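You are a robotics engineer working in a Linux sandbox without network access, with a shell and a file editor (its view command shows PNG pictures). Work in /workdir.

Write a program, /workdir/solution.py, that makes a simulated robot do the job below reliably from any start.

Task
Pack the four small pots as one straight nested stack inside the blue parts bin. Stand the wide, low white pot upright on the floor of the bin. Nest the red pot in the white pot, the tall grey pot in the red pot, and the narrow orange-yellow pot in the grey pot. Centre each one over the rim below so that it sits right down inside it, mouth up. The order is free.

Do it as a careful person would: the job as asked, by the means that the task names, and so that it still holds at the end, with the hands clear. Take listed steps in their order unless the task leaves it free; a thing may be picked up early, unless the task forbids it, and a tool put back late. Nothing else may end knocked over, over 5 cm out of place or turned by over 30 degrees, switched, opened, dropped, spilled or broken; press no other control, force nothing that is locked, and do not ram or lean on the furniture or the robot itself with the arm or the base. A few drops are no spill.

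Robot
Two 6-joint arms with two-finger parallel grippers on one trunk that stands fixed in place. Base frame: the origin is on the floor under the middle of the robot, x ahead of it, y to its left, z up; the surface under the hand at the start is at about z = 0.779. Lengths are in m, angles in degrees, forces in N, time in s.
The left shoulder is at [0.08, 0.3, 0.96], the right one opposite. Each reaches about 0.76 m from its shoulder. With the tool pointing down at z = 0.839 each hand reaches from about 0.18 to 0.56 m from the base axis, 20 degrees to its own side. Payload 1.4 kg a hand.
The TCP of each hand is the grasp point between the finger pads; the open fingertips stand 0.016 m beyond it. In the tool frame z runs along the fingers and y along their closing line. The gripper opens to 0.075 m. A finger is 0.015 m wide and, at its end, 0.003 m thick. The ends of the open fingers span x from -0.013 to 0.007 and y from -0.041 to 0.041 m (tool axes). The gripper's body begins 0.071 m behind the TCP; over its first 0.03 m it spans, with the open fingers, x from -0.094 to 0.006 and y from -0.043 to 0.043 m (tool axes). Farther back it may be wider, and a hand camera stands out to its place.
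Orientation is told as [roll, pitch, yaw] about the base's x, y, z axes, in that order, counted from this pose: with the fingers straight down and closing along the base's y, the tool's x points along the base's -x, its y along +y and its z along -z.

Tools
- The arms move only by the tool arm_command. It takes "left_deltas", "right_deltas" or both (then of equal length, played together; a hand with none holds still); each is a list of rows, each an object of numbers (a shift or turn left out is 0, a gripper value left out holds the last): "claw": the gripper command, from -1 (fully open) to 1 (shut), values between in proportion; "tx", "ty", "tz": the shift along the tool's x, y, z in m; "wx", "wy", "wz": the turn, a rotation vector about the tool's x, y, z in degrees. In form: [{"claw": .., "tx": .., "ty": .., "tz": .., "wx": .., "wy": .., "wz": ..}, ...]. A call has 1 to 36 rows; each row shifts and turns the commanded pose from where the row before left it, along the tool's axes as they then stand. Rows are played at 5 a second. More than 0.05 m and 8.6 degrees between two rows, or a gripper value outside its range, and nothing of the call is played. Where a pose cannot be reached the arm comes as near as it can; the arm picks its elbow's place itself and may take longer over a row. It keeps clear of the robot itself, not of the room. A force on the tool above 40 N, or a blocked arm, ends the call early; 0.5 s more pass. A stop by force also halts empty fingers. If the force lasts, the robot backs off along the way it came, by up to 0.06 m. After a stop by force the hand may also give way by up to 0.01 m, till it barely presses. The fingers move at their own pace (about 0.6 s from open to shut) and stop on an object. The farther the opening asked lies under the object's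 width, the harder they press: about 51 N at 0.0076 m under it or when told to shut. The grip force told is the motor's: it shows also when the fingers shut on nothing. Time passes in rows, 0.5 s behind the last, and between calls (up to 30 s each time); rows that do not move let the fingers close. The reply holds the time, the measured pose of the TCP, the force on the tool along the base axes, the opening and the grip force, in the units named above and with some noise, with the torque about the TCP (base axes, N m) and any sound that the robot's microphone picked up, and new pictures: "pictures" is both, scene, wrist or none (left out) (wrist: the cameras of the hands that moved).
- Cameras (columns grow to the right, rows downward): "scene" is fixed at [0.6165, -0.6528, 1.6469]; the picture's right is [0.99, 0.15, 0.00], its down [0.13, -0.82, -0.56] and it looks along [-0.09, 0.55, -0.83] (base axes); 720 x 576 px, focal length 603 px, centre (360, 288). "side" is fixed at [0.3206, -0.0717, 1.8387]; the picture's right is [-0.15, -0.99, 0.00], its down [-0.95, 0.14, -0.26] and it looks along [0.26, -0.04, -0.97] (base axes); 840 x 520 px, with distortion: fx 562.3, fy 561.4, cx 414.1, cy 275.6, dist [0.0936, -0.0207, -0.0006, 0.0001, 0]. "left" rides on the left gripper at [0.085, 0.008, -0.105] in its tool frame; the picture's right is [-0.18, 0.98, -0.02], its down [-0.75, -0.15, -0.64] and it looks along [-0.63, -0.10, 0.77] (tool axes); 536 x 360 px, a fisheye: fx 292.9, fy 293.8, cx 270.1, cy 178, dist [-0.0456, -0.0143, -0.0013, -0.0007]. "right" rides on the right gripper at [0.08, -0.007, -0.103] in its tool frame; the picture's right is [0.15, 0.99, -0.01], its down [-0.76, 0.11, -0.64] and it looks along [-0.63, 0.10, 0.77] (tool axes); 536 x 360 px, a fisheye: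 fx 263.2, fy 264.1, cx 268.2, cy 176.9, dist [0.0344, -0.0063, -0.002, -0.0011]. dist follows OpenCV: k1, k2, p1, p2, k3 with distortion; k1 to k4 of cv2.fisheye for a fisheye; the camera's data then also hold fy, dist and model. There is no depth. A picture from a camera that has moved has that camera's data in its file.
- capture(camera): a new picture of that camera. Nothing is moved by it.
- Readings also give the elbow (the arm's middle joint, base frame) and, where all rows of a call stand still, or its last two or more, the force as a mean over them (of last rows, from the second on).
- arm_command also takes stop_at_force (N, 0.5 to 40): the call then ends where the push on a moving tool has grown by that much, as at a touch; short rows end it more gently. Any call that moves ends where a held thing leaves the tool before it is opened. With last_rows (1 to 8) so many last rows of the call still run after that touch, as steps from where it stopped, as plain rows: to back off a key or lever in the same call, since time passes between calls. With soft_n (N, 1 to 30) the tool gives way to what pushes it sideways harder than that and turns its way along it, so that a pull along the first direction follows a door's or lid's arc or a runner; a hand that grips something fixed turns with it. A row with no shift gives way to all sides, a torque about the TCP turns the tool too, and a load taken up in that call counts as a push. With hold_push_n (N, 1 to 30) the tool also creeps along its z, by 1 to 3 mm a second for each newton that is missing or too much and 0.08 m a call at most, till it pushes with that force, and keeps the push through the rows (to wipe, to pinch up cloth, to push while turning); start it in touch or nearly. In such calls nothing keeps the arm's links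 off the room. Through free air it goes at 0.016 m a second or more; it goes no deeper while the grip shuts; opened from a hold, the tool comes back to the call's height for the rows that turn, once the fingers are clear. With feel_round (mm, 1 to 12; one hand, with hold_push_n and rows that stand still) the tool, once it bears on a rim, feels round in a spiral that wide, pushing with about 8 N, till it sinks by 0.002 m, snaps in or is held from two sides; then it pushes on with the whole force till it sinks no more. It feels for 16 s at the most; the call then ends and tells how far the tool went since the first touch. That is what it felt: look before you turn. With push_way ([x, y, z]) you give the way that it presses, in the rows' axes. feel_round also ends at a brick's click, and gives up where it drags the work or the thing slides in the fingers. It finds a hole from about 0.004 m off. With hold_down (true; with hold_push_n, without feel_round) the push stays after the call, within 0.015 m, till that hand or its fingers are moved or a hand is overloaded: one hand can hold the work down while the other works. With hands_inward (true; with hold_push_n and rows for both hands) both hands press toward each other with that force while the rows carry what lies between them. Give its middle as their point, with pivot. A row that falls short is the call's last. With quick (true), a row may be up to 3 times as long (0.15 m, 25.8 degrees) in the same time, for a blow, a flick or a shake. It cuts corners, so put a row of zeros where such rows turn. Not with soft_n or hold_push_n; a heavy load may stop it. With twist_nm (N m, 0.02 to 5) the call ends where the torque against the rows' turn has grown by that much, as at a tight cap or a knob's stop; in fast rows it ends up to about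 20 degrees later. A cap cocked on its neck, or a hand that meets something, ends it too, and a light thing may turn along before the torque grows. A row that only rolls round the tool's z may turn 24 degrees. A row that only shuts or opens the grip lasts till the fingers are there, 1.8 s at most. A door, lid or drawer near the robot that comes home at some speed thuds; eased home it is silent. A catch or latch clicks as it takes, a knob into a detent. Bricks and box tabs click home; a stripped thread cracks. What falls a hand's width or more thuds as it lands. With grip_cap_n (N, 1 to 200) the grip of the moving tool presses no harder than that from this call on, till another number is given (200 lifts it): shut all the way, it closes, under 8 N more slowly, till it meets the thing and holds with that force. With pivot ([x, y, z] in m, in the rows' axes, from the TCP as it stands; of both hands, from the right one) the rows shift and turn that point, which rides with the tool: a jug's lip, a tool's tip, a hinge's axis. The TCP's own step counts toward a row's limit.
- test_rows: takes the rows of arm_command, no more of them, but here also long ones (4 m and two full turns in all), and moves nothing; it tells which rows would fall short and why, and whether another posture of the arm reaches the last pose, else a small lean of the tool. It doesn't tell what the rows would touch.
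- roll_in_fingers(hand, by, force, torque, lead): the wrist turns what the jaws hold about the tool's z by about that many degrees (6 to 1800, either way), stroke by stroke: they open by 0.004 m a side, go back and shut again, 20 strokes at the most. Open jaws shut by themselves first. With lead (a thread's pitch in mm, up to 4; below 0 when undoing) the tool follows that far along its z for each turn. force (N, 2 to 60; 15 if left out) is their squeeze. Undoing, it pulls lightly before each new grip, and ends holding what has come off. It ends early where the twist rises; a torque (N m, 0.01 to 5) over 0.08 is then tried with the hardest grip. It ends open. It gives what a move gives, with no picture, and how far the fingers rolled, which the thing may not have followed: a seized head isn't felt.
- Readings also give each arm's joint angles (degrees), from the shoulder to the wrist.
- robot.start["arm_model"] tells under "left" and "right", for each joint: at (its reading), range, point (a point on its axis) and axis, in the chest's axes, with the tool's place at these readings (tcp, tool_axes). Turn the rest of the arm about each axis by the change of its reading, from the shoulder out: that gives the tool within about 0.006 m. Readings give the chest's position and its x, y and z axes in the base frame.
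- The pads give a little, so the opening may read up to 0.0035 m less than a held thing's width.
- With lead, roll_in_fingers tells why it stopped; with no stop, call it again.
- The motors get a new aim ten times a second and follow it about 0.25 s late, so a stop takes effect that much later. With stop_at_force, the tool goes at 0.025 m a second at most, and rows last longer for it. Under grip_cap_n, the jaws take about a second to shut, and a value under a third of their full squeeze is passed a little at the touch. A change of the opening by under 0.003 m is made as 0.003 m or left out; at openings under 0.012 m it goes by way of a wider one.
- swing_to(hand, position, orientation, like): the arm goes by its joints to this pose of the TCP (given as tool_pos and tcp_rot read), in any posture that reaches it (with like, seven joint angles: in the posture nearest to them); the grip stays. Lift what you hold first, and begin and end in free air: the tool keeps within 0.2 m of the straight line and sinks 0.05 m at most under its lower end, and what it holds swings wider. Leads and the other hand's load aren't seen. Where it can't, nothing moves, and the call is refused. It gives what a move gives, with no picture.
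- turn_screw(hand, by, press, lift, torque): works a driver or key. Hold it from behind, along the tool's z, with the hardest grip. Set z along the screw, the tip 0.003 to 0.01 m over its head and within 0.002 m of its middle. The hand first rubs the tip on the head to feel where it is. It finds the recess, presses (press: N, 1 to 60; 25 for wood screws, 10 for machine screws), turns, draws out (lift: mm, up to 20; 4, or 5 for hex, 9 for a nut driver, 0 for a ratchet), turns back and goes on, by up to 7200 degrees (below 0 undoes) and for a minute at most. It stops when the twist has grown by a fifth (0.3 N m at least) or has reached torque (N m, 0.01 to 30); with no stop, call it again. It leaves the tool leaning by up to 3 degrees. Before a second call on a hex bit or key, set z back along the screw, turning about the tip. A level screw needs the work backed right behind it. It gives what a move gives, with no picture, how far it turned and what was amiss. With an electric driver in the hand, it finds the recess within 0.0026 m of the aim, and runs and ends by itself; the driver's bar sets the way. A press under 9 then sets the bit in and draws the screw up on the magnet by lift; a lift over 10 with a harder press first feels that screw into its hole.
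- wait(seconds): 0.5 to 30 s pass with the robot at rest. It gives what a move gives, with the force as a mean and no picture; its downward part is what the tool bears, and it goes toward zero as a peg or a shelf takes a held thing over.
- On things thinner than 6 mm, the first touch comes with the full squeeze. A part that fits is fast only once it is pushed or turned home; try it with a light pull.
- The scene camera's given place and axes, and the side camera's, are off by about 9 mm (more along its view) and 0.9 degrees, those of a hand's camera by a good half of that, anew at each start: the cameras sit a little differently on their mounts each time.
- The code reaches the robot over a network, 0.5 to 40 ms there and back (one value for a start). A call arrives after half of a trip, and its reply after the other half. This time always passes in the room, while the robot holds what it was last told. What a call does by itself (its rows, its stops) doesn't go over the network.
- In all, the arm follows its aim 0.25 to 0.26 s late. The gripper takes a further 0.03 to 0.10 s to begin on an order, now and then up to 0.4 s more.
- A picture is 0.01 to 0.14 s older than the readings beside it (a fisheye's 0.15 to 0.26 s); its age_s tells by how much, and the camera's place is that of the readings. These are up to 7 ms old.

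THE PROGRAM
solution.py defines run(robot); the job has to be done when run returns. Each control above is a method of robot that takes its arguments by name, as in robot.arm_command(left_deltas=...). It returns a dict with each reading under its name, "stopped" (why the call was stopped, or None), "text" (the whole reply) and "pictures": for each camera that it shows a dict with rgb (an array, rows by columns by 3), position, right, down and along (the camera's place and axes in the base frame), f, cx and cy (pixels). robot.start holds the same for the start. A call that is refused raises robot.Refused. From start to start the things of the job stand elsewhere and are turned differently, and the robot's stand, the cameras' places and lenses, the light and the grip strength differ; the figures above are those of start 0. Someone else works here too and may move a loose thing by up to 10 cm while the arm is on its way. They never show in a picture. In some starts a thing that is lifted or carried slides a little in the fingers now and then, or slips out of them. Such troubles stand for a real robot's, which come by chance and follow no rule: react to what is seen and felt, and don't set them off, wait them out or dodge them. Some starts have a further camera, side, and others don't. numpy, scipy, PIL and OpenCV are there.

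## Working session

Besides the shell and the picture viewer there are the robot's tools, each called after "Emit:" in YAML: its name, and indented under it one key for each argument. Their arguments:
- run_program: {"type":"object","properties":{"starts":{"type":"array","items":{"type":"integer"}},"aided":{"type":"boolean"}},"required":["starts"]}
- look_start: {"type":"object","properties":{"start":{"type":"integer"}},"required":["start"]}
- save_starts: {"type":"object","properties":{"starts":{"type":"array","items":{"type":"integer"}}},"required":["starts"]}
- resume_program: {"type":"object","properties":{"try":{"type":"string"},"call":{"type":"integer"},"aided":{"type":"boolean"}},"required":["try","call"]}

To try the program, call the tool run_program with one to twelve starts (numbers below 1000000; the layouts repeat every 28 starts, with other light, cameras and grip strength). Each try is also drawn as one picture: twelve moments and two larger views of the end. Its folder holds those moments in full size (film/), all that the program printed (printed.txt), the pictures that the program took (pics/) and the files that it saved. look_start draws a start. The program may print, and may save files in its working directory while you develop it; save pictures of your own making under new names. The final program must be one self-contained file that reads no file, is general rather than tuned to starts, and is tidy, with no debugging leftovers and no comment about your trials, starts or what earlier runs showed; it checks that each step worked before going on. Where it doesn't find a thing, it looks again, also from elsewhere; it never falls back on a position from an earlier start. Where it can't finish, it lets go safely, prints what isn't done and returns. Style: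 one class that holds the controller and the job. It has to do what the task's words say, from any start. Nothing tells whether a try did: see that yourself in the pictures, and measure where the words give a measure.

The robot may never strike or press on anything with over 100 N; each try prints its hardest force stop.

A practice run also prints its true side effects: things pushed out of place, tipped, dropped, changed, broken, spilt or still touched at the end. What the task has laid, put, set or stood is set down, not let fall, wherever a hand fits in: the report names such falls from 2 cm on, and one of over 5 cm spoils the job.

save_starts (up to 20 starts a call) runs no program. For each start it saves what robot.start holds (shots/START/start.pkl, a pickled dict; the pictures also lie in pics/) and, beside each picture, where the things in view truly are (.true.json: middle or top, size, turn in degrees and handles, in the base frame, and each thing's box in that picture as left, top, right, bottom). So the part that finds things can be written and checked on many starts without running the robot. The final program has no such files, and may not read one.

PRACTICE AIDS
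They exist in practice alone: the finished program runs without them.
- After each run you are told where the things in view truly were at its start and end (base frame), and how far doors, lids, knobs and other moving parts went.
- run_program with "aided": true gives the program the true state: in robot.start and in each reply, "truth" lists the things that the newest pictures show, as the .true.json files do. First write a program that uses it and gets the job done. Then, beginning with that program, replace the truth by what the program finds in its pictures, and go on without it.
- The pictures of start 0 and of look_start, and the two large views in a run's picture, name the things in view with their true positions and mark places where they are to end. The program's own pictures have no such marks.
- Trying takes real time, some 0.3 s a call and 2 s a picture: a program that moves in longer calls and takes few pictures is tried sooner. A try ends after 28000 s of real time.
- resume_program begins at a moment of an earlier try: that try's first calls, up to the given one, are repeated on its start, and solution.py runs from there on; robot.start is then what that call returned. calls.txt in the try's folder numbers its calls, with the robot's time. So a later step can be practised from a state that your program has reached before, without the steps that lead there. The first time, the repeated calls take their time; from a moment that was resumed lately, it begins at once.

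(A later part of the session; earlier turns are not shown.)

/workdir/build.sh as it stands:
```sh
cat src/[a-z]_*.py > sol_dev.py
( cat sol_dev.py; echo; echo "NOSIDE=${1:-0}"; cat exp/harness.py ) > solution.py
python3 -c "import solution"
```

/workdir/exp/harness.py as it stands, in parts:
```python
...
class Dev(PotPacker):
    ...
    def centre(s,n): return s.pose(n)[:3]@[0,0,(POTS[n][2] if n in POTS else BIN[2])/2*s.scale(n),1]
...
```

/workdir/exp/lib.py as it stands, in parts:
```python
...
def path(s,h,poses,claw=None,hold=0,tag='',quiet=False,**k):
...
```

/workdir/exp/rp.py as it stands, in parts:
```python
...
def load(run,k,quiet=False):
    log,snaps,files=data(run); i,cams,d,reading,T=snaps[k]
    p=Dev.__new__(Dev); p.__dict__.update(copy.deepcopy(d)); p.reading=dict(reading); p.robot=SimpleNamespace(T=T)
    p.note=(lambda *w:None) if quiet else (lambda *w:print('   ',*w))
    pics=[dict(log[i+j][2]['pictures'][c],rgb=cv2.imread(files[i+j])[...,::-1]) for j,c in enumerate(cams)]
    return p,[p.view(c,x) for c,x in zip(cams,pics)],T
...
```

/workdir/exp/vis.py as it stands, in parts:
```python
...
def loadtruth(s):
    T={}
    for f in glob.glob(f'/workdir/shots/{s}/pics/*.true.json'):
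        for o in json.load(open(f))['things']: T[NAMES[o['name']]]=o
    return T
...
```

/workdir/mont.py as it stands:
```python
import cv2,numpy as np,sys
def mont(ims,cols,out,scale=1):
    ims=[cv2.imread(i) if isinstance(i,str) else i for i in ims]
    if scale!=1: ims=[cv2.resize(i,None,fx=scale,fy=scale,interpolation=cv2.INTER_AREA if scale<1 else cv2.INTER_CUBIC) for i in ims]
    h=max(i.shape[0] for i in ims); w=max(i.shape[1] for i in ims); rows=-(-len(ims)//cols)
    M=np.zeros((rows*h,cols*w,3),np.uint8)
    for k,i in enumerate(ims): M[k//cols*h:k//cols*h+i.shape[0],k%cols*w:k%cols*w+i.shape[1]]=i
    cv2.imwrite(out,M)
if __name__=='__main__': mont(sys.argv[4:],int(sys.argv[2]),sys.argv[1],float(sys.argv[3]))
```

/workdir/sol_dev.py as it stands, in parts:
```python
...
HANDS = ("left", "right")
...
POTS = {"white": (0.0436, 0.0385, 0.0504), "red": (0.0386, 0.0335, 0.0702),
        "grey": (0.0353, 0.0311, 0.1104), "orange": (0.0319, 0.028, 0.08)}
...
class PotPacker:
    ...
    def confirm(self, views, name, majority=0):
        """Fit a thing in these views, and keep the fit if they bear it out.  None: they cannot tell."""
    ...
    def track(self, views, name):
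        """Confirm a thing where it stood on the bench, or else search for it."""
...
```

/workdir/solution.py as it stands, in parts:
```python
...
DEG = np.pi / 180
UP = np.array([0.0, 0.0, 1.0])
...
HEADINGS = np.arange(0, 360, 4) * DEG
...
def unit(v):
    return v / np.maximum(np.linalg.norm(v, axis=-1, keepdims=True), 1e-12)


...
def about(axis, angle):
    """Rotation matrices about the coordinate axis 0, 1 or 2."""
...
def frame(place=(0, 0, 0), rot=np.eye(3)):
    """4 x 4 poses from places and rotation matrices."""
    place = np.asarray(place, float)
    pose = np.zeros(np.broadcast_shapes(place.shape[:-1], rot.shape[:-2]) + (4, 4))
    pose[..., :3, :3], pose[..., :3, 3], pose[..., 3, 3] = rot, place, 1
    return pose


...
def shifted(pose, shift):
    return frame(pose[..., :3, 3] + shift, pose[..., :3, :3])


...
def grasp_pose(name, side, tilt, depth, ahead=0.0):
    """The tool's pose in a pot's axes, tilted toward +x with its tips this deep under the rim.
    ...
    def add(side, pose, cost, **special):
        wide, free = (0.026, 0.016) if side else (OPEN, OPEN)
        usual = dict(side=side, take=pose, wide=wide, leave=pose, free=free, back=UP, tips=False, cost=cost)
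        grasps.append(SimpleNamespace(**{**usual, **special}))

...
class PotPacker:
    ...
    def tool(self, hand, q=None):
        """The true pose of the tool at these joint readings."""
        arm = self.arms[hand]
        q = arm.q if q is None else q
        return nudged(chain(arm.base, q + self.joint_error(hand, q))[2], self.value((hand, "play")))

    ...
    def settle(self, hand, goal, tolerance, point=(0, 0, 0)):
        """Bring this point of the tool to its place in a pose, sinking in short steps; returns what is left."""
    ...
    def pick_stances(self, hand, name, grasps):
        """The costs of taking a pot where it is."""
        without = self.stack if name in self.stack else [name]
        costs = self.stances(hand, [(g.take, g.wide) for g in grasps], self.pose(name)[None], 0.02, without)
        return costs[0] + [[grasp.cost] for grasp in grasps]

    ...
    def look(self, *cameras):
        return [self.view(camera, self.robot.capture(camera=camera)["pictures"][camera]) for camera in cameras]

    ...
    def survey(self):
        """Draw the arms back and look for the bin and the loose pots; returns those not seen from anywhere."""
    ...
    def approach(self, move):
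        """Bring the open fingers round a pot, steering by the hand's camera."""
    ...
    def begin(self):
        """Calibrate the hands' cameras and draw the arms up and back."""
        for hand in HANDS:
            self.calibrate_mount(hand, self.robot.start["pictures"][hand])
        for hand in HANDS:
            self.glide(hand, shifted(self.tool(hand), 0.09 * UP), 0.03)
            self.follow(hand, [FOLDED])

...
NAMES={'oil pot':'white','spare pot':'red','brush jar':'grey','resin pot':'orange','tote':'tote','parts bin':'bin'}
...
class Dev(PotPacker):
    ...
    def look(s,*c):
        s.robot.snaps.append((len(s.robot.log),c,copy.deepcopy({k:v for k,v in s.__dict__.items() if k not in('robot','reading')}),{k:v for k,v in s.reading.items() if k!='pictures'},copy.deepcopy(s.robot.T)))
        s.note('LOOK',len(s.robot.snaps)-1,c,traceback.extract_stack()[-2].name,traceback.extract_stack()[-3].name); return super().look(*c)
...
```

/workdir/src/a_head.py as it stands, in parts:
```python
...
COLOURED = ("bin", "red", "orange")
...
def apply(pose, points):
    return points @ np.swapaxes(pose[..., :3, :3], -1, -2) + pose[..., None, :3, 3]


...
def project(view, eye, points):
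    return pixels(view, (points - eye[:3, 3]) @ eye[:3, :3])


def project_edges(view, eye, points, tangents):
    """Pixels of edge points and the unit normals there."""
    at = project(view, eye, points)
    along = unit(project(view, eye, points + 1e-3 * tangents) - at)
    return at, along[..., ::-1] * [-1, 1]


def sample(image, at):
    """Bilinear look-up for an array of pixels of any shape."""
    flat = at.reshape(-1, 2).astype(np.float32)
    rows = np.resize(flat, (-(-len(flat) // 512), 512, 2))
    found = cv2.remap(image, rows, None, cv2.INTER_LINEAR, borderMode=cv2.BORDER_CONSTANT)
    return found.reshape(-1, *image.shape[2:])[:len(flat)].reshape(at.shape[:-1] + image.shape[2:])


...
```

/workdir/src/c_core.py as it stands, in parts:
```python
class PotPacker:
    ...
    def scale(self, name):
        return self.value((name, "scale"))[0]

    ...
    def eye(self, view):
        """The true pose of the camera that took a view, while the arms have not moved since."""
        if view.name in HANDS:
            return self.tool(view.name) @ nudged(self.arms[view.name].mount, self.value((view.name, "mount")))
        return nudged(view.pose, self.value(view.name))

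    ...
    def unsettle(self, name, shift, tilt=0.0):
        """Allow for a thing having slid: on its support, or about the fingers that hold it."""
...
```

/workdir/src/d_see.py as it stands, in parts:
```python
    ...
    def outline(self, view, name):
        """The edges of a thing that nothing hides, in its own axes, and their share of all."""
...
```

```bash
cd /workdir && export OMP_NUM_THREADS=1 && cat > exp/r1.py <<'E'
import sys,os,pickle; sys.path[:0]=['exp','.']
from vis import loadtruth
from sol_dev import *
rows=[]
for s in sorted(map(int,os.listdir('shots')),key=lambda s:(s%28,s)):
    st=pickle.load(open(f'shots/{s}/start.pkl','rb')); T=loadtruth(s)
    bases=[np.array(st['chest position'])+[*st['arm_model'][h]['point'][0][:2],0] for h in HANDS]
    r={n:min(np.linalg.norm(np.array(T[n].get('centre',T[n].get('top')))[:2]-b[:2]) for b in bases) for n in (*POTS,'tote')}
    print(s%28,s,' '.join('%s %.3f'%(n[0],v) for n,v in r.items()),'z %.3f'%T['red']['foot_top_z'][0],list(st['pictures']))
E
python3 exp/r1.py; sed -n 340,400p runs/014_start24/log.txt | cut -c1-220
```

```text
0 0 w 0.538 r 0.632 g 0.682 o 0.758 t 0.481 z 0.779 ['scene', 'right', 'left', 'side']
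0 28 w 0.538 r 0.632 g 0.682 o 0.758 t 0.481 z 0.779 ['scene', 'right', 'left', 'side']
1 1 w 0.536 r 0.599 g 0.702 o 0.729 t 0.511 z 0.787 ['scene', 'right', 'left', 'side']
1 29 w 0.536 r 0.599 g 0.702 o 0.730 t 0.511 z 0.787 ['scene', 'right', 'left', 'side']
2 2 w 0.386 r 0.546 g 0.676 o 0.599 t 0.390 z 0.785 ['scene', 'right', 'left', 'side']
3 3 w 0.503 r 0.606 g 0.718 o 0.616 t 0.376 z 0.772 ['scene', 'right', 'left', 'side']
4 4 w 0.566 r 0.559 g 0.719 o 0.763 t 0.588 z 0.784 ['scene', 'right', 'left', 'side']
4 2804 w 0.566 r 0.559 g 0.719 o 0.763 t 0.588 z 0.784 ['scene', 'right', 'left', 'side']
4 2832 w 0.566 r 0.559 g 0.719 o 0.763 t 0.588 z 0.784 ['scene', 'right', 'left', 'side']
4 2860 w 0.566 r 0.559 g 0.719 o 0.763 t 0.588 z 0.784 ['scene', 'right', 'left', 'side']
4 2888 w 0.566 r 0.559 g 0.719 o 0.763 t 0.588 z 0.784 ['scene', 'right', 'left', 'side']
4 2916 w 0.566 r 0.558 g 0.719 o 0.763 t 0.588 z 0.784 ['scene', 'right', 'left', 'side']
5 5 w 0.436 r 0.537 g 0.666 o 0.563 t 0.602 z 0.773 ['scene', 'right', 'left', 'side']
6 6 w 0.381 r 0.668 g 0.660 o 0.522 t 0.438 z 0.781 ['scene', 'right', 'left', 'side']
7 7 w 0.533 r 0.535 g 0.561 o 0.495 t 0.320 z 0.776 ['scene', 'right', 'left', 'side']
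7 50015 w 0.533 r 0.535 g 0.560 o 0.495 t 0.320 z 0.776 ['scene', 'right', 'left', 'side']
8 8 w 0.316 r 0.642 g 0.693 o 0.472 t 0.485 z 0.770 ['scene', 'right', 'left', 'side']
8 1016 w 0.315 r 0.642 g 0.693 o 0.472 t 0.485 z 0.770 ['scene', 'right', 'left', 'side']
9 9 w 0.602 r 0.484 g 0.615 o 0.682 t 0.463 z 0.789 ['scene', 'right', 'left', 'side']
10 10 w 0.466 r 0.434 g 0.687 o 0.612 t 0.484 z 0.777 ['scene', 'right', 'left', 'side']
11 11 w 0.541 r 0.557 g 0.673 o 0.664 t 0.594 z 0.773 ['scene', 'right', 'left', 'side']
12 12 w 0.620 r 0.472 g 0.558 o 0.701 t 0.502 z 0.782 ['scene', 'right', 'left', 'side']
13 13 w 0.534 r 0.505 g 0.688 o 0.734 t 0.565 z 0.773 ['scene', 'right', 'left', 'side']
14 14 w 0.772 r 0.398 g 0.484 o 0.670 t 0.602 z 0.771 ['scene', 'right', 'left', 'side']
15 15 w 0.450 r 0.563 g 0.714 o 0.619 t 0.706 z 0.786 ['scene', 'right', 'left', 'side']
15 43 w 0.449 r 0.563 g 0.714 o 0.619 t 0.706 z 0.786 ['scene', 'right', 'left', 'side']
16 16 w 0.653 r 0.476 g 0.605 o 0.772 t 0.577 z 0.782 ['scene', 'right', 'left', 'side']
16 44 w 0.653 r 0.476 g 0.605 o 0.772 t 0.577 z 0.782 ['scene', 'right', 'left', 'side']
16 2816 w 0.653 r 0.476 g 0.605 o 0.772 t 0.577 z 0.782 ['scene', 'right', 'left', 'side']
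16 2844 w 0.653 r 0.476 g 0.605 o 0.772 t 0.577 z 0.782 ['scene', 'right', 'left', 'side']
16 2872 w 0.653 r 0.476 g 0.605 o 0.772 t 0.577 z 0.782 ['scene', 'right', 'left', 'side']
16 2900 w 0.653 r 0.476 g 0.605 o 0.772 t 0.577 z 0.782 ['scene', 'right', 'left', 'side']
16 2928 w 0.653 r 0.476 g 0.605 o 0.772 t 0.577 z 0.782 ['scene', 'right', 'left', 'side']
17 17 w 0.582 r 0.458 g 0.512 o 0.584 t 0.325 z 0.780 ['scene', 'right', 'left', 'side']
18 18 w 0.638 r 0.429 g 0.606 o 0.650 t 0.407 z 0.775 ['scene', 'right', 'left', 'side']
19 19 w 0.565 r 0.575 g 0.683 o 0.733 t 0.522 z 0.775 ['scene', 'right', 'left', 'side']
20 20 w 0.503 r 0.552 g 0.640 o 0.689 t 0.730 z 0.785 ['scene', 'right', 'left', 'side']
21 21 w 0.645 r 0.690 g 0.717 o 0.738 t 0.570 z 0.780 ['scene', 'right', 'left', 'side']
22 22 w 0.531 r 0.512 g 0.643 o 0.617 t 0.450 z 0.785 ['scene', 'right', 'left', 'side']
23 23 w 0.559 r 0.418 g 0.539 o 0.639 t 0.354 z 0.785 ['scene', 'right', 'left', 'side']
24 24 w 0.531 r 0.480 g 0.722 o 0.769 t 0.589 z 0.787 ['scene', 'right', 'left', 'side']
24 2824 w 0.531 r 0.480 g 0.722 o 0.769 t 0.589 z 0.787 ['scene', 'right', 'left', 'side']
24 2852 w 0.531 r 0.480 g 0.722 o 0.769 t 0.589 z 0.787 ['scene', 'right', 'left', 'side']
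24 2880 w 0.531 r 0.480 g 0.722 o 0.768 t 0.589 z 0.787 ['scene', 'right', 'left', 'side']
24 2908 w 0.531 r 0.481 g 0.723 o 0.769 t 0.589 z 0.787 ['scene', 'right', 'left', 'side']
24 2936 w 0.531 r 0.480 g 0.722 o 0.769 t 0.589 z 0.787 ['scene', 'right', 'left', 'side']
25 25 w 0.464 r 0.426 g 0.641 o 0.549 t 0.384 z 0.788 ['scene', 'right', 'left', 'side']
26 26 w 0.536 r 0.595 g 0.709 o 0.762 t 0.507 z 0.787 ['scene', 'right', 'left', 'side']
26 2826 w 0.536 r 0.594 g 0.709 o 0.761 t 0.507 z 0.787 ['scene', 'right', 'left', 'side']
26 2854 w 0.536 r 0.594 g 0.709 o 0.761 t 0.507 z 0.787 ['scene', 'right', 'left', 'side']
26 2882 w 0.536 r 0.594 g 0.709 o 0.762 t 0.507 z 0.787 ['scene', 'right', 'left', 'side']
26 2910 w 0.536 r 0.594 g 0.709 o 0.762 t 0.507 z 0.787 ['scene', 'right', 'left', 'side']
26 2938 w 0.536 r 0.595 g 0.709 o 0.762 t 0.507 z 0.787 ['scene', 'right', 'left', 'side']
27 27 w 0.565 r 0.598 g 0.725 o 0.747 t 0.629 z 0.778 ['scene', 'right', 'left', 'side']
#146 fit left bin 0.95 182 0.82
#146 fit right bin 0.98 93 0.75
#146   chk bin sc+ si+ le+ ri+ err [ 1.9 -6.9 -0.8] tilt 0.0/0
#146 gauge grey [-0. -0.  0.] [ 99 123 139 141 131  93  79  77  68  64  60  58  53  42  38  35  39  43  44  37  34  37  37  36  35  33  35  35]
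#146 fit scene grey 0.94 60 0.69
#146 fit left grey 0.89 101 0.8
#146 fit right grey 0.36 28 0.39
#146   chk grey sc+ si. le+ ri. err [ 1.6 -6.   0. ] tilt 1.8/1
#146 TELL RESULT -0.0005279864947401736 grey est [ 1.6  0.8 23.1] true [ 1.  0. 23.] tilt 1 0 rel 12.0 red [0.558, 0.02, 0.831] F [-5.8, 3.0, -3.2] w 0.0749 q [-29.  39.  55.  64.  -0.   1.]
#147 LOOK 23 ('scene', 'side', 'left', 'right') survey step
#151 fit scene bin 0.9 154 1.0
#151 fit side bin 0.91 120 1.0
#151 fit left bin 0.95 104 0.84
#151 fit right bin 0.98 93 0.75
#151   chk bin sc+ si+ le+ ri+ err [ 2.1 -7.  -0.8] tilt 0.0/0
#151 fit scene orange 0.54 66 1.0
#151 fit side orange 0.4 55 1.0
#151 fit left orange 0.72 46 1.0
#151   chk orange sc+ si+ le+ ri. err [  2.5 -10.9  -0.8] tilt 0.0/0
#151 edge 6.0182634849775525 -3.0 0.45657063283112664 deepest 0.386277342340552
#151 plan orange left final tilt 73 side 0 gcost 19.1 pick 27.6 total 27.8 direct 27.8
#152 LOOK 24 ('left', 'scene', 'side') approach pick
#155 fit left orange 0.8 70 0.6
#155 fit scene orange 0.55 34 0.51
#155   chk orange le+ sc+ si. err [  1.9 -10.7  -0.8] tilt 0.0/0
#155 settle [ -1.    3.8 -23.9]
#156 settle [-0.4 -0.9 -0.3]
#156 LOOK 25 ('left',) approach pick
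#157 fit left orange 0.77 99 0.86
#157   chk orange le+ err [  3.7 -10.8  -0.8] tilt 0.0/0
#157 settle [ 1.7 -1.4  0.6]
#158 settle [-0.1  0.1 -2.2]
#158 settle [ -0.1   0.1 -28.2]
#159 settle [ 1.2 -0.8  0.7]
#160 SETBACK the fingers missed the orange pot
#161 settle [-18.7   3.9  30.9]
#162 settle [ 1.4 -0.1  5.9]
#163 LOOK 26 ('scene', 'side', 'left', 'right') inspect step
#167 fit scene bin 0.88 129 0.83
#167 fit side bin 0.95 74 0.61
#167 fit left bin 0.95 181 0.82
#167 fit right bin 0.97 93 0.75
#167   chk bin sc+ si+ le+ ri+ err [ 1.5 -7.2 -0.5] tilt 0.0/0
#167 gauge grey [ 2. -0.  0.] [108 129 141 141 125  92  80  77  73  71  66  62  60  49  45  42  41  43  44  38  34  34  36  35  35  34  34  34]
#167 fit scene grey 0.9 62 0.71
#167 fit left grey 0.88 101 0.8
#167 fit right grey 0.36 28 0.39
#167   chk grey sc+ si. le+ ri. err [ 1.3 -6.1 -0.1] tilt 1.6/1
#167 TELL RESULT -0.001077817166261208 grey est [ 1.4  0.6 22.7] true [ 1.  0. 23.] tilt 1 0 rel 12.0 red [0.558, 0.02, 0.831] F [5.7, -1.9, 0.7] w 0.0749 q [-29.  39.  54.  64.  -1.   1.]
#168 LOOK 27 ('scene', 'side', 'left', 'right') survey step
#172 fit scene bin 0.9 154 1.0
#172 fit side bin 0.91 120 1.0
#172 fit left bin 0.95 102 0.83
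#172 fit right bin 0.98 93 0.75
#172   chk bin sc+ si+ le+ ri+ err [ 1.9 -7.  -0.6] tilt 0.0/0
#172 fit scene orange 0.53 66 1.0
#172 fit side orange 0.42 55 1.0
#172 fit left orange 0.69 45 1.0
#172   chk orange sc+ si+ le+ ri. err [ 3.3 -9.7 -0.5] tilt 0.0/0
#172 edge 6.030987925036676 -3.5 0.455902245911504 deepest 0.39836937458264216
#172 plan orange left final tilt 48 side 0 gcost 0.6 pick 2991.5 total 2992.0 direct 2992.0
```

```bash
cd /workdir && export OMP_NUM_THREADS=1 && cat > exp/r2.py <<'E'
import sys,glob,pickle; sys.path[:0]=['exp','.']
from solution import *
for d in sorted(glob.glob('runs/01[1-9]_*')+glob.glob('runs/0[2-9]*')):
    try: log,_=pickle.load(open(d+'/log.pkl','rb'))
    except Exception as e: print(d,'unreadable'); continue
    T={}; out=[]; touched=set(); R={}
    for i,(n,k,r) in enumerate(log):
        R.update(r)
        for o in r.get('truth') or []:
            nm=NAMES.get(o['name'],o['name']); c=np.array(o.get('centre',o.get('top')))
            if nm in T and nm not in touched and np.linalg.norm((c-T[nm])[:2])>0.012:
                rad=lambda c:min(np.hypot(c[0]-.06,c[1]-y) for y in(.3,-.3))
                out.append('#%d %s by %s r %.3f->%.3f'%(i,nm,((c-T[nm])*1e3).round(),rad(T[nm]),rad(c)))
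            T[nm]=c
        for nm,c in T.items():
            if nm in POTS and any(np.linalg.norm(np.array(R[h+'_tool_pos'])-c)<0.075 and R[h+'_gripper_force']>10 for h in HANDS): touched.add(nm)
    print(d,out[:3])
E
python3 exp/r2.py
```

```text
runs/011_start1 []
runs/011_start10 []
runs/011_start11 []
runs/011_start12 []
runs/011_start2 ['#142 orange by [-79.  28.   0.] r 0.599->0.563']
runs/011_start3 []
runs/011_start35 []
runs/011_start4 ['#110 grey by [ 16. -74.   0.] r 0.719->0.733']
runs/011_start5 ['#11 white by [79. 26.  0.] r 0.436->0.519']
runs/011_start6 []
runs/011_start8 []
runs/011_start9 ['#121 grey by [ 46. 311. 133.] r 0.608->0.476', '#215 tote by [-27.  41.   0.] r 0.462->0.426', '#215 grey by [-82.  65.   0.] r 0.487->0.392']
runs/012_start13 []
runs/012_start14 []
runs/012_start15 ['#106 grey by [-50.  50.   0.] r 0.714->0.670']
runs/012_start16 ['#151 grey by [-37. 165. 140.] r 0.602->0.579']
runs/012_start17 ['#11 white by [14. 57.  0.] r 0.582->0.570']
runs/012_start19 []
runs/012_start2 []
runs/012_start20 ['#41 tote by [-146.  153.    0.] r 0.731->0.550', '#41 bin by [-146.  153.    0.] r 0.731->0.550', '#51 tote by [  9. -57.   0.] r 0.548->0.569']
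runs/012_start21 []
runs/012_start22 []
runs/012_start4 []
runs/012_start9 ['#55 red by [ 53. -50.   0.] r 0.484->0.555', '#129 grey by [ 42. 317. 131.] r 0.612->0.475', '#142 grey by [13.  1. -8.] r 0.480->0.492']
runs/013_start14 unreadable
runs/014_start14 []
runs/014_start15 []
runs/014_start17 ['#119 grey by [-35. -86.   0.] r 0.512->0.485']
runs/014_start20 []
runs/014_start23 ['#51 red by [-42.  84.   0.] r 0.419->0.325']
runs/014_start24 ['#160 orange by [ 14. -11.   0.] r 0.769->0.785']
runs/014_start25 ['#23 white by [ 212. -254.  126.] r 0.459->0.391', '#111 grey by [-277.   45.  138.] r 0.640->0.394', '#126 grey by [12.  7. -8.] r 0.399->0.412']
runs/014_start26 ['#176 orange by [40. 31.  0.] r 0.762->0.800']
runs/014_start27 ['#128 grey by [-169.  164.  131.] r 0.724->0.619']
runs/014_start32 []
runs/014_start47 ['#11 white by [ 79. -44.   0.] r 0.565->0.647']
runs/014_start48 ['#51 red by [ 72. -16.   0.] r 0.552->0.624']
```

```bash
cd /workdir && export OMP_NUM_THREADS=1 && rm -rf /tmp/src_014 && cp -r src /tmp/src_014 && sh build.sh && cat >> solution.py <<'E'

def experiment(s):
    s.begin(); s.survey()
    name='orange'; rim,_,height=POTS[name]; grasps=[]
    for side, lean in itertools.product((1, -1), np.array([48, 55, 61, 66]) * DEG):
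        pose = grasp_pose(name, side, 0, 0.012)
        wide = 0.014 + 0.014 * np.tan(lean)
        hinge = frame([0, side * (rim - 0.002), height])
        take = hinge @ frame(rot=about(0, -side * lean)) @ np.linalg.inv(hinge) @ pose
        grasps.append(SimpleNamespace(side=side,wide=wide,back=-take[:3,2],take=take @ frame([0, side * (wide / 2 - 0.006), 0]),cost=(lean/(50*DEG))**4))
    takes=np.array([s.pick_stances(h,name,grasps) for h in HANDS]); h,g,k=np.unravel_index(takes.argmin(),takes.shape)
    print('cost',takes.min(),h,g)
    m=SimpleNamespace(name=name,hand=HANDS[h],grasp=grasps[g],take=HEADINGS[k]); s.approach(m)
    way=unit((s.arms[m.hand].base-s.pose(name)[:3,3])*[1,1,0]); p0=shifted(s.tool(m.hand),-0.004*UP)
    for i in range(7):
        s.settle(m.hand,shifted(p0,way*0.007*i),0.003); s.look('scene',m.hand); o=s.robot.T[name]
        print(i,o['centre'],o['tilt'],((s.tool(m.hand)-p0)[:3,3]*1e3).round(1))
    s.settle(m.hand,shifted(s.tool(m.hand),0.03*UP),0.01); s.look('scene'); o=s.robot.T[name]; print(o['centre'],o['tilt'])
Dev.run=experiment
E
```

```text
(no output)
```

Emit:
run_program:
  starts: [0,16,24]
  aided: true

```text
start 0: the program ran to its end; ended at 46 s after 40 calls; force stops 0; side effects: the hand isn't clear of resin pot; picture: runs/016_start0/film.png
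truly, at the start (base frame, m): oil pot middle [0.509, -0.004, 0.804], turned -132.0 degrees; tote top [0.533, -0.211, 0.783], turned -87.0 degrees; spare pot middle [0.678, -0.433, 0.814], turned 179.0 degrees; brush jar middle [0.741, -0.26, 0.834], turned 27.0 degrees; resin pot middle [0.762, -0.014, 0.819], turned -175.0 degrees; parts bin middle [0.533, -0.211, 0.837], turned -87.0 degrees
truly, at the end (base frame, m): oil pot middle [0.509, -0.004, 0.804], turned -132.0 degrees; tote top [0.533, -0.211, 0.783], turned -87.0 degrees; spare pot middle [0.678, -0.433, 0.814], turned 179.0 degrees; brush jar middle [0.741, -0.26, 0.834], turned 27.0 degrees; resin pot middle [0.73, -0.036, 0.819], turned 178.0 degrees; parts bin middle [0.533, -0.211, 0.837], turned -87.0 degrees
cost 2.9491163221448087 1 1
0 [0.762, -0.014, 0.819] 0 [0.1 0.2 0.9]
1 [0.758, -0.018, 0.82] 1 [-4.9 -1.8 -1.7]
2 [0.751, -0.023, 0.819] 0 [-12.8  -5.   -1.4]
3 [0.746, -0.027, 0.819] 0 [-19.7  -8.2  -1.6]
4 [0.742, -0.03, 0.819] 0 [-25.4 -11.   -1.1]
5 [0.736, -0.033, 0.819] 0 [-32.5 -13.3  -0.3]
6 [0.731, -0.036, 0.82] 1 [-39.1 -15.8  -0.3]
[0.73, -0.036, 0.819] 0

start 16: the program ran to its end; ended at 33 s after 16 calls; force stops 0; side effects: none; picture: runs/016_start16/film.png
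truly, at the start (base frame, m): oil pot middle [0.689, 0.126, 0.807], turned 43.0 degrees; tote top [0.622, -0.168, 0.786], turned 59.0 degrees; spare pot middle [0.527, -0.392, 0.817], turned -127.0 degrees; brush jar middle [0.664, -0.335, 0.837], turned 40.0 degrees; resin pot middle [0.808, 0.108, 0.822], turned 50.0 degrees; parts bin middle [0.622, -0.168, 0.838], turned 59.0 degrees
truly, at the end (base frame, m): oil pot middle [0.689, 0.126, 0.807], turned 43.0 degrees; tote top [0.622, -0.168, 0.786], turned 59.0 degrees; spare pot middle [0.527, -0.392, 0.817], turned -127.0 degrees; brush jar middle [0.664, -0.335, 0.837], turned 40.0 degrees; resin pot middle [0.808, 0.108, 0.822], turned 50.0 degrees; parts bin middle [0.622, -0.168, 0.838], turned 59.0 degrees
cost 4.77568565976766 0 5
Traceback (most recent call last):
  File "solution.py", line 1468, in run
    try: r.p=Dev(r); r.p.run()
                     ~~~~~~~^^
  File "solution.py", line 1484, in experiment
    m=SimpleNamespace(name=name,hand=HANDS[h],grasp=grasps[g],take=HEADINGS[k]); s.approach(m)
                                                                                 ~~~~~~~~~~^^^
  File "solution.py", line 1196, in approach
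    raise RuntimeError(f"the {name} pot is no longer where it was")
RuntimeError: the orange pot is no longer where it was

start 24: the program ran to its end; ended at 48 s after 40 calls; force stops 0; side effects: none; picture: runs/016_start24/film.png
truly, at the start (base frame, m): oil pot middle [0.588, 0.357, 0.813], turned -10.0 degrees; tote top [0.578, 0.019, 0.791], turned -95.0 degrees; spare pot middle [0.521, -0.165, 0.823], turned -130.0 degrees; brush jar middle [0.752, -0.093, 0.843], turned 101.0 degrees; resin pot middle [0.815, 0.155, 0.828], turned -76.0 degrees; parts bin middle [0.578, 0.019, 0.847], turned -95.0 degrees
truly, at the end (base frame, m): oil pot middle [0.588, 0.357, 0.813], turned -10.0 degrees; tote top [0.578, 0.019, 0.791], turned -95.0 degrees; spare pot middle [0.521, -0.165, 0.823], turned -130.0 degrees; brush jar middle [0.752, -0.093, 0.843], turned 101.0 degrees; resin pot middle [0.81, 0.162, 0.828], turned -77.0 degrees; parts bin middle [0.578, 0.019, 0.847], turned -95.0 degrees
cost 3.9990078798985085 0 6
0 [0.815, 0.155, 0.828] 0 [ 0.8 -0.4  2.5]
1 [0.811, 0.158, 0.829] 4 [-6.   1.  -2.4]
2 [0.807, 0.161, 0.83] 6 [-14.    2.7  -2.4]
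3 [0.804, 0.161, 0.832] 10 [-20.3   3.7  -2.7]
4 [0.8, 0.162, 0.833] 14 [-27.9   5.7  -2.9]
5 [0.798, 0.163, 0.833] 15 [-35.4   6.6  -1.6]
6 [0.795, 0.164, 0.834] 18 [-42.4   8.2  -1.4]
[0.81, 0.162, 0.828] 0
```

```bash
cd /workdir && export OMP_NUM_THREADS=1; tail -22 runs/016_start16/log.txt; cat exp/pic.py; grep -h "fit .* orange" runs/014_start*/log.txt | awk '{print $3, int($5*10)/10}' | sort | uniq -c
```

```text
#10 fit scene grey 0.74 101 1.0
#10 fit side grey 0.8 85 1.0
#10 fit right grey 0.71 68 1.0
#10   chk grey sc+ si+ le. ri+ err [-10.6   2.4   2.7] tilt 0.0/0
#10 find white [0.    0.    1.    0.681 0.132 0.785] 1.7499814462728107 0.48614622826139503
#10 fit scene white 0.64 68 1.0
#10 fit side white 0.81 72 1.0
#10 fit left white 0.5 39 0.78
#10 fit right white 0.47 49 1.0
#10   chk white sc+ si+ le+ ri+ err [-5.3  4.8  5.6] tilt 0.0/0
#10 edge 6.3421218969802275 -5.0 0.4379821512556139 deepest 0.3832070203744687
#11 LOOK 1 ('left', 'scene', 'side') approach experiment
#14 fit left orange 0.37 129 0.95
#14 fit scene orange 0.61 66 1.0
#14 fit side orange 0.12 71 1.0
#14   chk orange le+ sc+ siX err [-7.3  6.3  4.7] tilt 0.0/0
#14 settle [21.2  3.8 -9.3]
#15 settle [-0.3 -0.5 -0.7]
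#15 LOOK 2 ('left',) approach experiment
#16 fit left orange 0.32 127 0.89
#16   chk orange leX err [-7.3  6.3  4.7] tilt 0.0/0
#16 END cpu 14 pics 8 clock 32
import sys; sys.path[:0]=['exp']
from rp import *
from mont import mont
fs=[]
for a in sys.argv[3:]:
    run,k=a.split(':'); log,snaps,files=data(run); i,cams=snaps[int(k)][:2]; fs+=[files[i+j] for j in range(len(cams))]
mont(fs,int(sys.argv[1]),'v/a.png',float(sys.argv[2]))
      1 left -0.2
      1 left 0
      3 left 0.2
      9 left 0.3
     20 left 0.4
     15 left 0.5
     63 left 0.6
     21 left 0.7
     13 left 0.8
      6 left 0.9
      2 right 0.2
      1 right 0.3
     18 right 0.4
     34 right 0.5
     20 right 0.6
     28 right 0.7
      6 right 0.8
      4 right 0.9
      1 scene 0
      1 scene 0.1
      2 scene 0.2
      4 scene 0.3
     24 scene 0.4
     30 scene 0.5
     64 scene 0.6
     33 scene 0.7
      1 scene 0.9
     40 side 0
     13 side 0.1
      6 side 0.2
     30 side 0.3
     40 side 0.4
      2 side 0.5
      6 side 0.6
      2 side 0.7
```

```bash
cd /workdir && export OMP_NUM_THREADS=1 && grep -n "SETBACK" -B3 runs/014_start32/log.txt | head -20; cat > exp/o1.py <<'E'
import sys; sys.path[:0]=['exp']
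from rp import *
rows=[]
for a in sys.argv[1:]:
    run,k=a.split(':'); p,views,T=load(run,int(k)); p.unsettle('orange',.006); p.confirm(views,'orange')
    for v in views:
        half=75 if v.fisheye else 38
        c=np.clip(project(v,p.eye(v),p.centre('orange')),half,np.array(v.image.shape[1::-1])-half).astype(int)
        cut=lambda im:cv2.resize(im[c[1]-half:c[1]+half,c[0]-half:c[0]+half],(300,300),interpolation=cv2.INTER_CUBIC)
        im=cut(v.image[...,::-1].astype(np.uint8)); m=cut(np.dstack(3*[v.colour['orange']*255]).astype(np.uint8))
        e=p.outline(v,'orange')
        for q in project(v,p.eye(v),apply(p.pose('orange'),e.points)): cv2.circle(m,tuple(((q-c+half+.5)*150/half).astype(int).tolist()),1,(0,0,255),-1)
        rows.append(np.vstack([im,m]))
cv2.imwrite('v/a.png',np.hstack(rows))
E
grep "LOOK.*approach" runs/014_start32/log.txt; python3 exp/o1.py 016_start16:1 014_start32:24
```

```text
366-#154 LOOK 25 ('left',) approach pick
367-#155 fit left orange 0.31 84 0.7
368-#155   chk orange leX err [ 4.6 -3.7  0.4] tilt 0.0/0
369:#155 SETBACK the orange pot is no longer where it was
--
406-#175 LOOK 29 ('left',) approach pick
407-#176 fit left orange 0.27 83 0.68
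408-#176   chk orange leX err [ 4.7 -4.1  0.4] tilt 0.0/0
409:#176 SETBACK the orange pot is no longer where it was
--
446-#196 LOOK 33 ('left',) approach pick
447-#197 fit left orange 0.29 86 0.72
448-#197   chk orange leX err [ 4.6 -4.4  0.4] tilt 0.0/0
449:#197 SETBACK the orange pot is no longer where it was
#11 LOOK 1 ('left', 'scene', 'side') approach pick
#15 LOOK 2 ('left',) approach pick
#53 LOOK 8 ('right', 'scene', 'side') approach pick
#60 LOOK 9 ('right',) approach pick
#101 LOOK 16 ('right', 'scene', 'side') approach pick
#105 LOOK 17 ('right',) approach pick
#148 LOOK 24 ('left', 'scene', 'side') approach pick
#154 LOOK 25 ('left',) approach pick
#170 LOOK 28 ('left', 'scene', 'side') approach pick
#175 LOOK 29 ('left',) approach pick
#191 LOOK 32 ('left', 'scene', 'side') approach pick
#196 LOOK 33 ('left',) approach pick
#212 LOOK 36 ('left', 'scene', 'side') approach pick
#217 LOOK 37 ('left',) approach pick
    fit left orange 0.37 129 0.95
    fit scene orange 0.61 66 1.0
    fit side orange 0.12 71 1.0
      chk orange le+ sc+ siX err [-7.3  6.3  4.7] tilt 0.0/0
    fit left orange 0.42 63 0.52
    fit scene orange 0.42 69 0.94
    fit side orange 0.04 35 0.75
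      chk orange le+ sc+ siX err [ 4.6 -3.7  0.4] tilt 0.0/0
```

View /workdir/v/a.png

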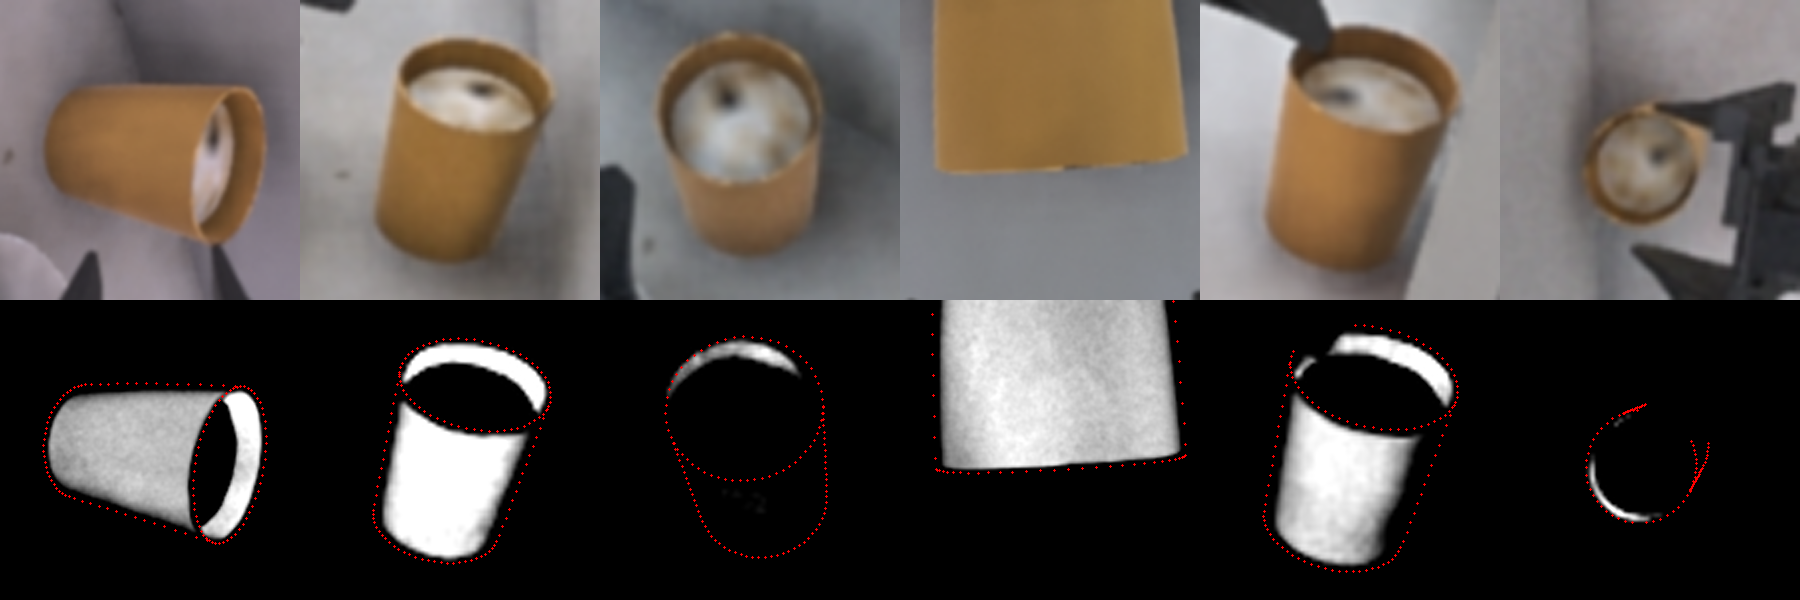

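```bash
cd /workdir && export OMP_NUM_THREADS=1 && cat > exp/o2.py <<'E'
"""collect colours just inside / outside the silhouettes, from survey + approach looks of runs"""
import sys,os; sys.path[:0]=['exp']
from rp import *
import re
out=[]; thumbs=[]
for d in sorted(glob.glob('runs/014_*')+glob.glob('runs/016_*')):
    run=d[5:]; L=[l.split() for l in open(d+'/log.txt') if 'LOOK' in l]
    ks=[int(l[2]) for l in L if 'survey' in l][:1]+[int(l[2]) for l in L if 'approach' in l and len(l)>6][:4]
    for k in ks:
        p,views,T=load(run,k,True)
        for n in COLOURED:
            if n in p.stack: continue
            if not p.track(views,n): continue
            for v in views:
                e=p.outline(v,n)
                if len(e.points)<20: continue
                P=p.pose(n); at,nr=project_edges(v,p.eye(v),apply(P,p.scale(n)*e.points),e.tangents@P[:3,:3].T)
                o=2.5*nr*np.sign(((at-project(v,p.eye(v),p.centre(n)))*nr).sum(1,keepdims=True)); ok=e.outer&(sample(v.valid,at)>.9)
                if ok.sum()>15: out.append((run,k,n,v.name,sample(v.image,(at-o)[ok]),sample(v.image,(at+o)[ok]),np.median(v.image[v.valid>0],0)))
        if k==ks[0]: thumbs.append(cv2.resize(views[0].image[...,::-1].astype(np.uint8),(360,288)))
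pickle.dump(out,open('/tmp/cols.pkl','wb'))
cv2.imwrite('v/a.png',np.vstack([np.hstack(thumbs[i:i+5]) for i in(0,5,10)]))
E
time python3 exp/o2.py
```

```text
real	1m57.861s
user	1m54.307s
sys	0m2.737s
```

View /workdir/v/a.png

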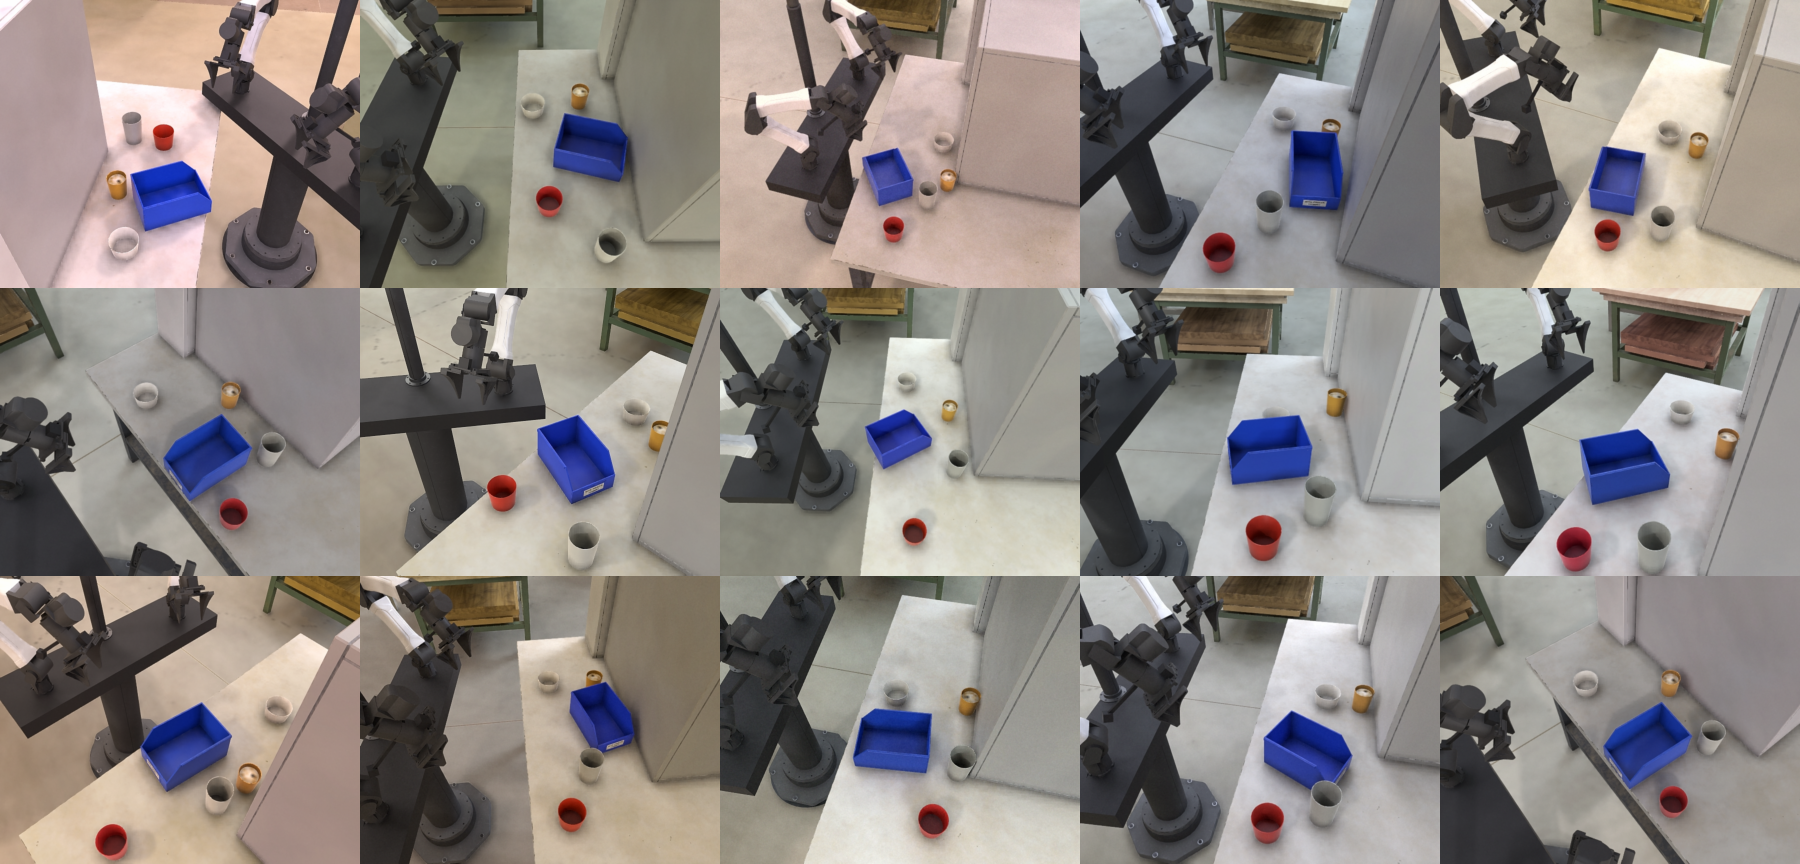

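```bash
cd /workdir && export OMP_NUM_THREADS=1 && cat > exp/o3.py <<'E'
import pickle,numpy as np
np.set_printoptions(precision=2,suppress=True,linewidth=200)
D=pickle.load(open('/tmp/cols.pkl','rb'))
def ch(c,w=None):
    if w is not None: c=c*w.mean()/w
    return (c/(c.sum(1,keepdims=True)+30)).T
F={'old':lambda r,g,b:np.clip((np.minimum(np.minimum(r-.04,1.4*g)-1.45*b,2.1*g-r+.1)-.06)/.08,0,1),
   'n1':lambda r,g,b:np.clip((np.minimum(np.minimum(r-b,2.5*(g-b)),2.1*g-r+.1)-.06)/.08,0,1),
   'n2':lambda r,g,b:np.clip((np.minimum(np.minimum(r-b-.04,3*(g-b)),2.1*g-r+.1)-.06)/.08,0,1),
   'red':lambda r,g,b:np.clip((r-1.7*np.maximum(g,b)+.04-.06)/.08,0,1),
   'red2':lambda r,g,b:np.clip((np.minimum(r-2*g+b-.06,r-b)-.06)/.08,0,1),
   'bin':lambda r,g,b:np.clip((b-np.maximum(r,g)-.06)/.08,0,1)}
for k,f in F.items():
  for wb in(0,1):
    print(k,'wb',wb)
    for n in('orange','red','bin'):
        v=np.array([[f(*ch(x,d[6] if wb else None)).mean() for x in d[4:6]] for d in D if d[2]==n])
        print('    ',n,len(v),'in',np.percentile(v[:,0],[0,5,25,50,95]),'out',np.percentile(v[:,1],[50,75,95,100]))
for n in('orange','red'):
    c=np.hstack([ch(d[4],d[6]) for d in D if d[2]==n]); r,g,b=c
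    print(n,'r-b',np.percentile(r-b,[1,5,25,50,75,95]),'hue',np.percentile((g-b)/(r-b+1e-3),[1,5,25,50,75,95,99]))
    c=np.hstack([ch(d[5],d[6]) for d in D if d[2]==n]); r,g,b=c
    print('  out r-b',np.percentile(r-b,[25,50,75,90,95,99]))
E
python3 exp/o3.py
```

```text
old wb 0
     orange 189 in [0.   0.03 0.4  0.66 0.98] out [0.  0.  0.  0.1]
     red 139 in [0. 0. 0. 0. 0.] out [0.   0.   0.   0.02]
     bin 192 in [0. 0. 0. 0. 0.] out [0.   0.   0.03 0.07]
old wb 1
     orange 189 in [0.   0.01 0.27 0.51 0.94] out [0.   0.   0.   0.05]
     red 139 in [0. 0. 0. 0. 0.] out [0.   0.   0.   0.04]
     bin 192 in [0. 0. 0. 0. 0.] out [0.   0.   0.02 0.1 ]
n1 wb 0
     orange 189 in [0.   0.61 0.9  0.98 1.  ] out [0.01 0.06 0.45 0.62]
     red 139 in [0.   0.   0.   0.   0.13] out [0.   0.01 0.34 0.51]
     bin 192 in [0. 0. 0. 0. 0.] out [0.   0.   0.08 0.29]
n1 wb 1
     orange 189 in [0.   0.59 0.82 0.96 1.  ] out [0.   0.   0.05 0.56]
     red 139 in [0.  0.  0.  0.  0.2] out [0.   0.   0.   0.47]
     bin 192 in [0. 0. 0. 0. 0.] out [0.   0.   0.06 0.43]
n2 wb 0
     orange 189 in [0.   0.43 0.81 0.95 1.  ] out [0.   0.   0.08 0.57]
     red 139 in [0.   0.   0.   0.   0.24] out [0.   0.   0.04 0.2 ]
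     bin 192 in [0. 0. 0. 0. 0.] out [0.   0.   0.07 0.23]
n2 wb 1
     orange 189 in [0.   0.34 0.73 0.9  1.  ] out [0.   0.   0.   0.37]
     red 139 in [0.   0.   0.   0.   0.27] out [0.   0.   0.   0.26]
     bin 192 in [0. 0. 0. 0. 0.] out [0.   0.   0.06 0.31]
red wb 0
     orange 189 in [0. 0. 0. 0. 0.] out [0. 0. 0. 0.]
     red 139 in [0.37 0.54 0.65 0.76 1.  ] out [0. 0. 0. 0.]
     bin 192 in [0. 0. 0. 0. 0.] out [0.   0.   0.   0.07]
red wb 1
     orange 189 in [0. 0. 0. 0. 0.] out [0. 0. 0. 0.]
     red 139 in [0.15 0.45 0.59 0.69 1.  ] out [0. 0. 0. 0.]
     bin 192 in [0. 0. 0. 0. 0.] out [0.   0.   0.   0.06]
red2 wb 0
     orange 189 in [0. 0. 0. 0. 0.] out [0. 0. 0. 0.]
     red 139 in [0.6  0.7  0.92 0.98 1.  ] out [0. 0. 0. 0.]
     bin 192 in [0. 0. 0. 0. 0.] out [0.   0.   0.   0.07]
red2 wb 1
     orange 189 in [0. 0. 0. 0. 0.] out [0. 0. 0. 0.]
     red 139 in [0.15 0.66 0.87 0.97 1.  ] out [0. 0. 0. 0.]
     bin 192 in [0. 0. 0. 0. 0.] out [0.   0.   0.   0.07]
bin wb 0
     orange 189 in [0.   0.   0.   0.   0.02] out [0.   0.   0.02 0.19]
     red 139 in [0. 0. 0. 0. 0.] out [0.   0.   0.01 0.21]
     bin 192 in [0.14 0.83 0.92 1.   1.  ] out [0.   0.02 0.21 0.61]
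bin wb 1
     orange 189 in [0.   0.   0.   0.   0.02] out [0.   0.   0.03 0.21]
     red 139 in [0. 0. 0. 0. 0.] out [0.   0.   0.01 0.21]
     bin 192 in [0.27 0.84 0.95 1.   1.  ] out [0.   0.05 0.25 0.65]
orange r-b [-0.    0.06  0.16  0.22  0.26  0.31] hue [0.35 0.46 0.53 0.57 0.6  0.65 0.94]
  out r-b [0.   0.02 0.03 0.05 0.06 0.09]
red r-b [0.11 0.15 0.22 0.3  0.41 0.53] hue [-0.22 -0.17 -0.04  0.02  0.08  0.15  0.21]
  out r-b [0.   0.01 0.02 0.03 0.04 0.08]
```

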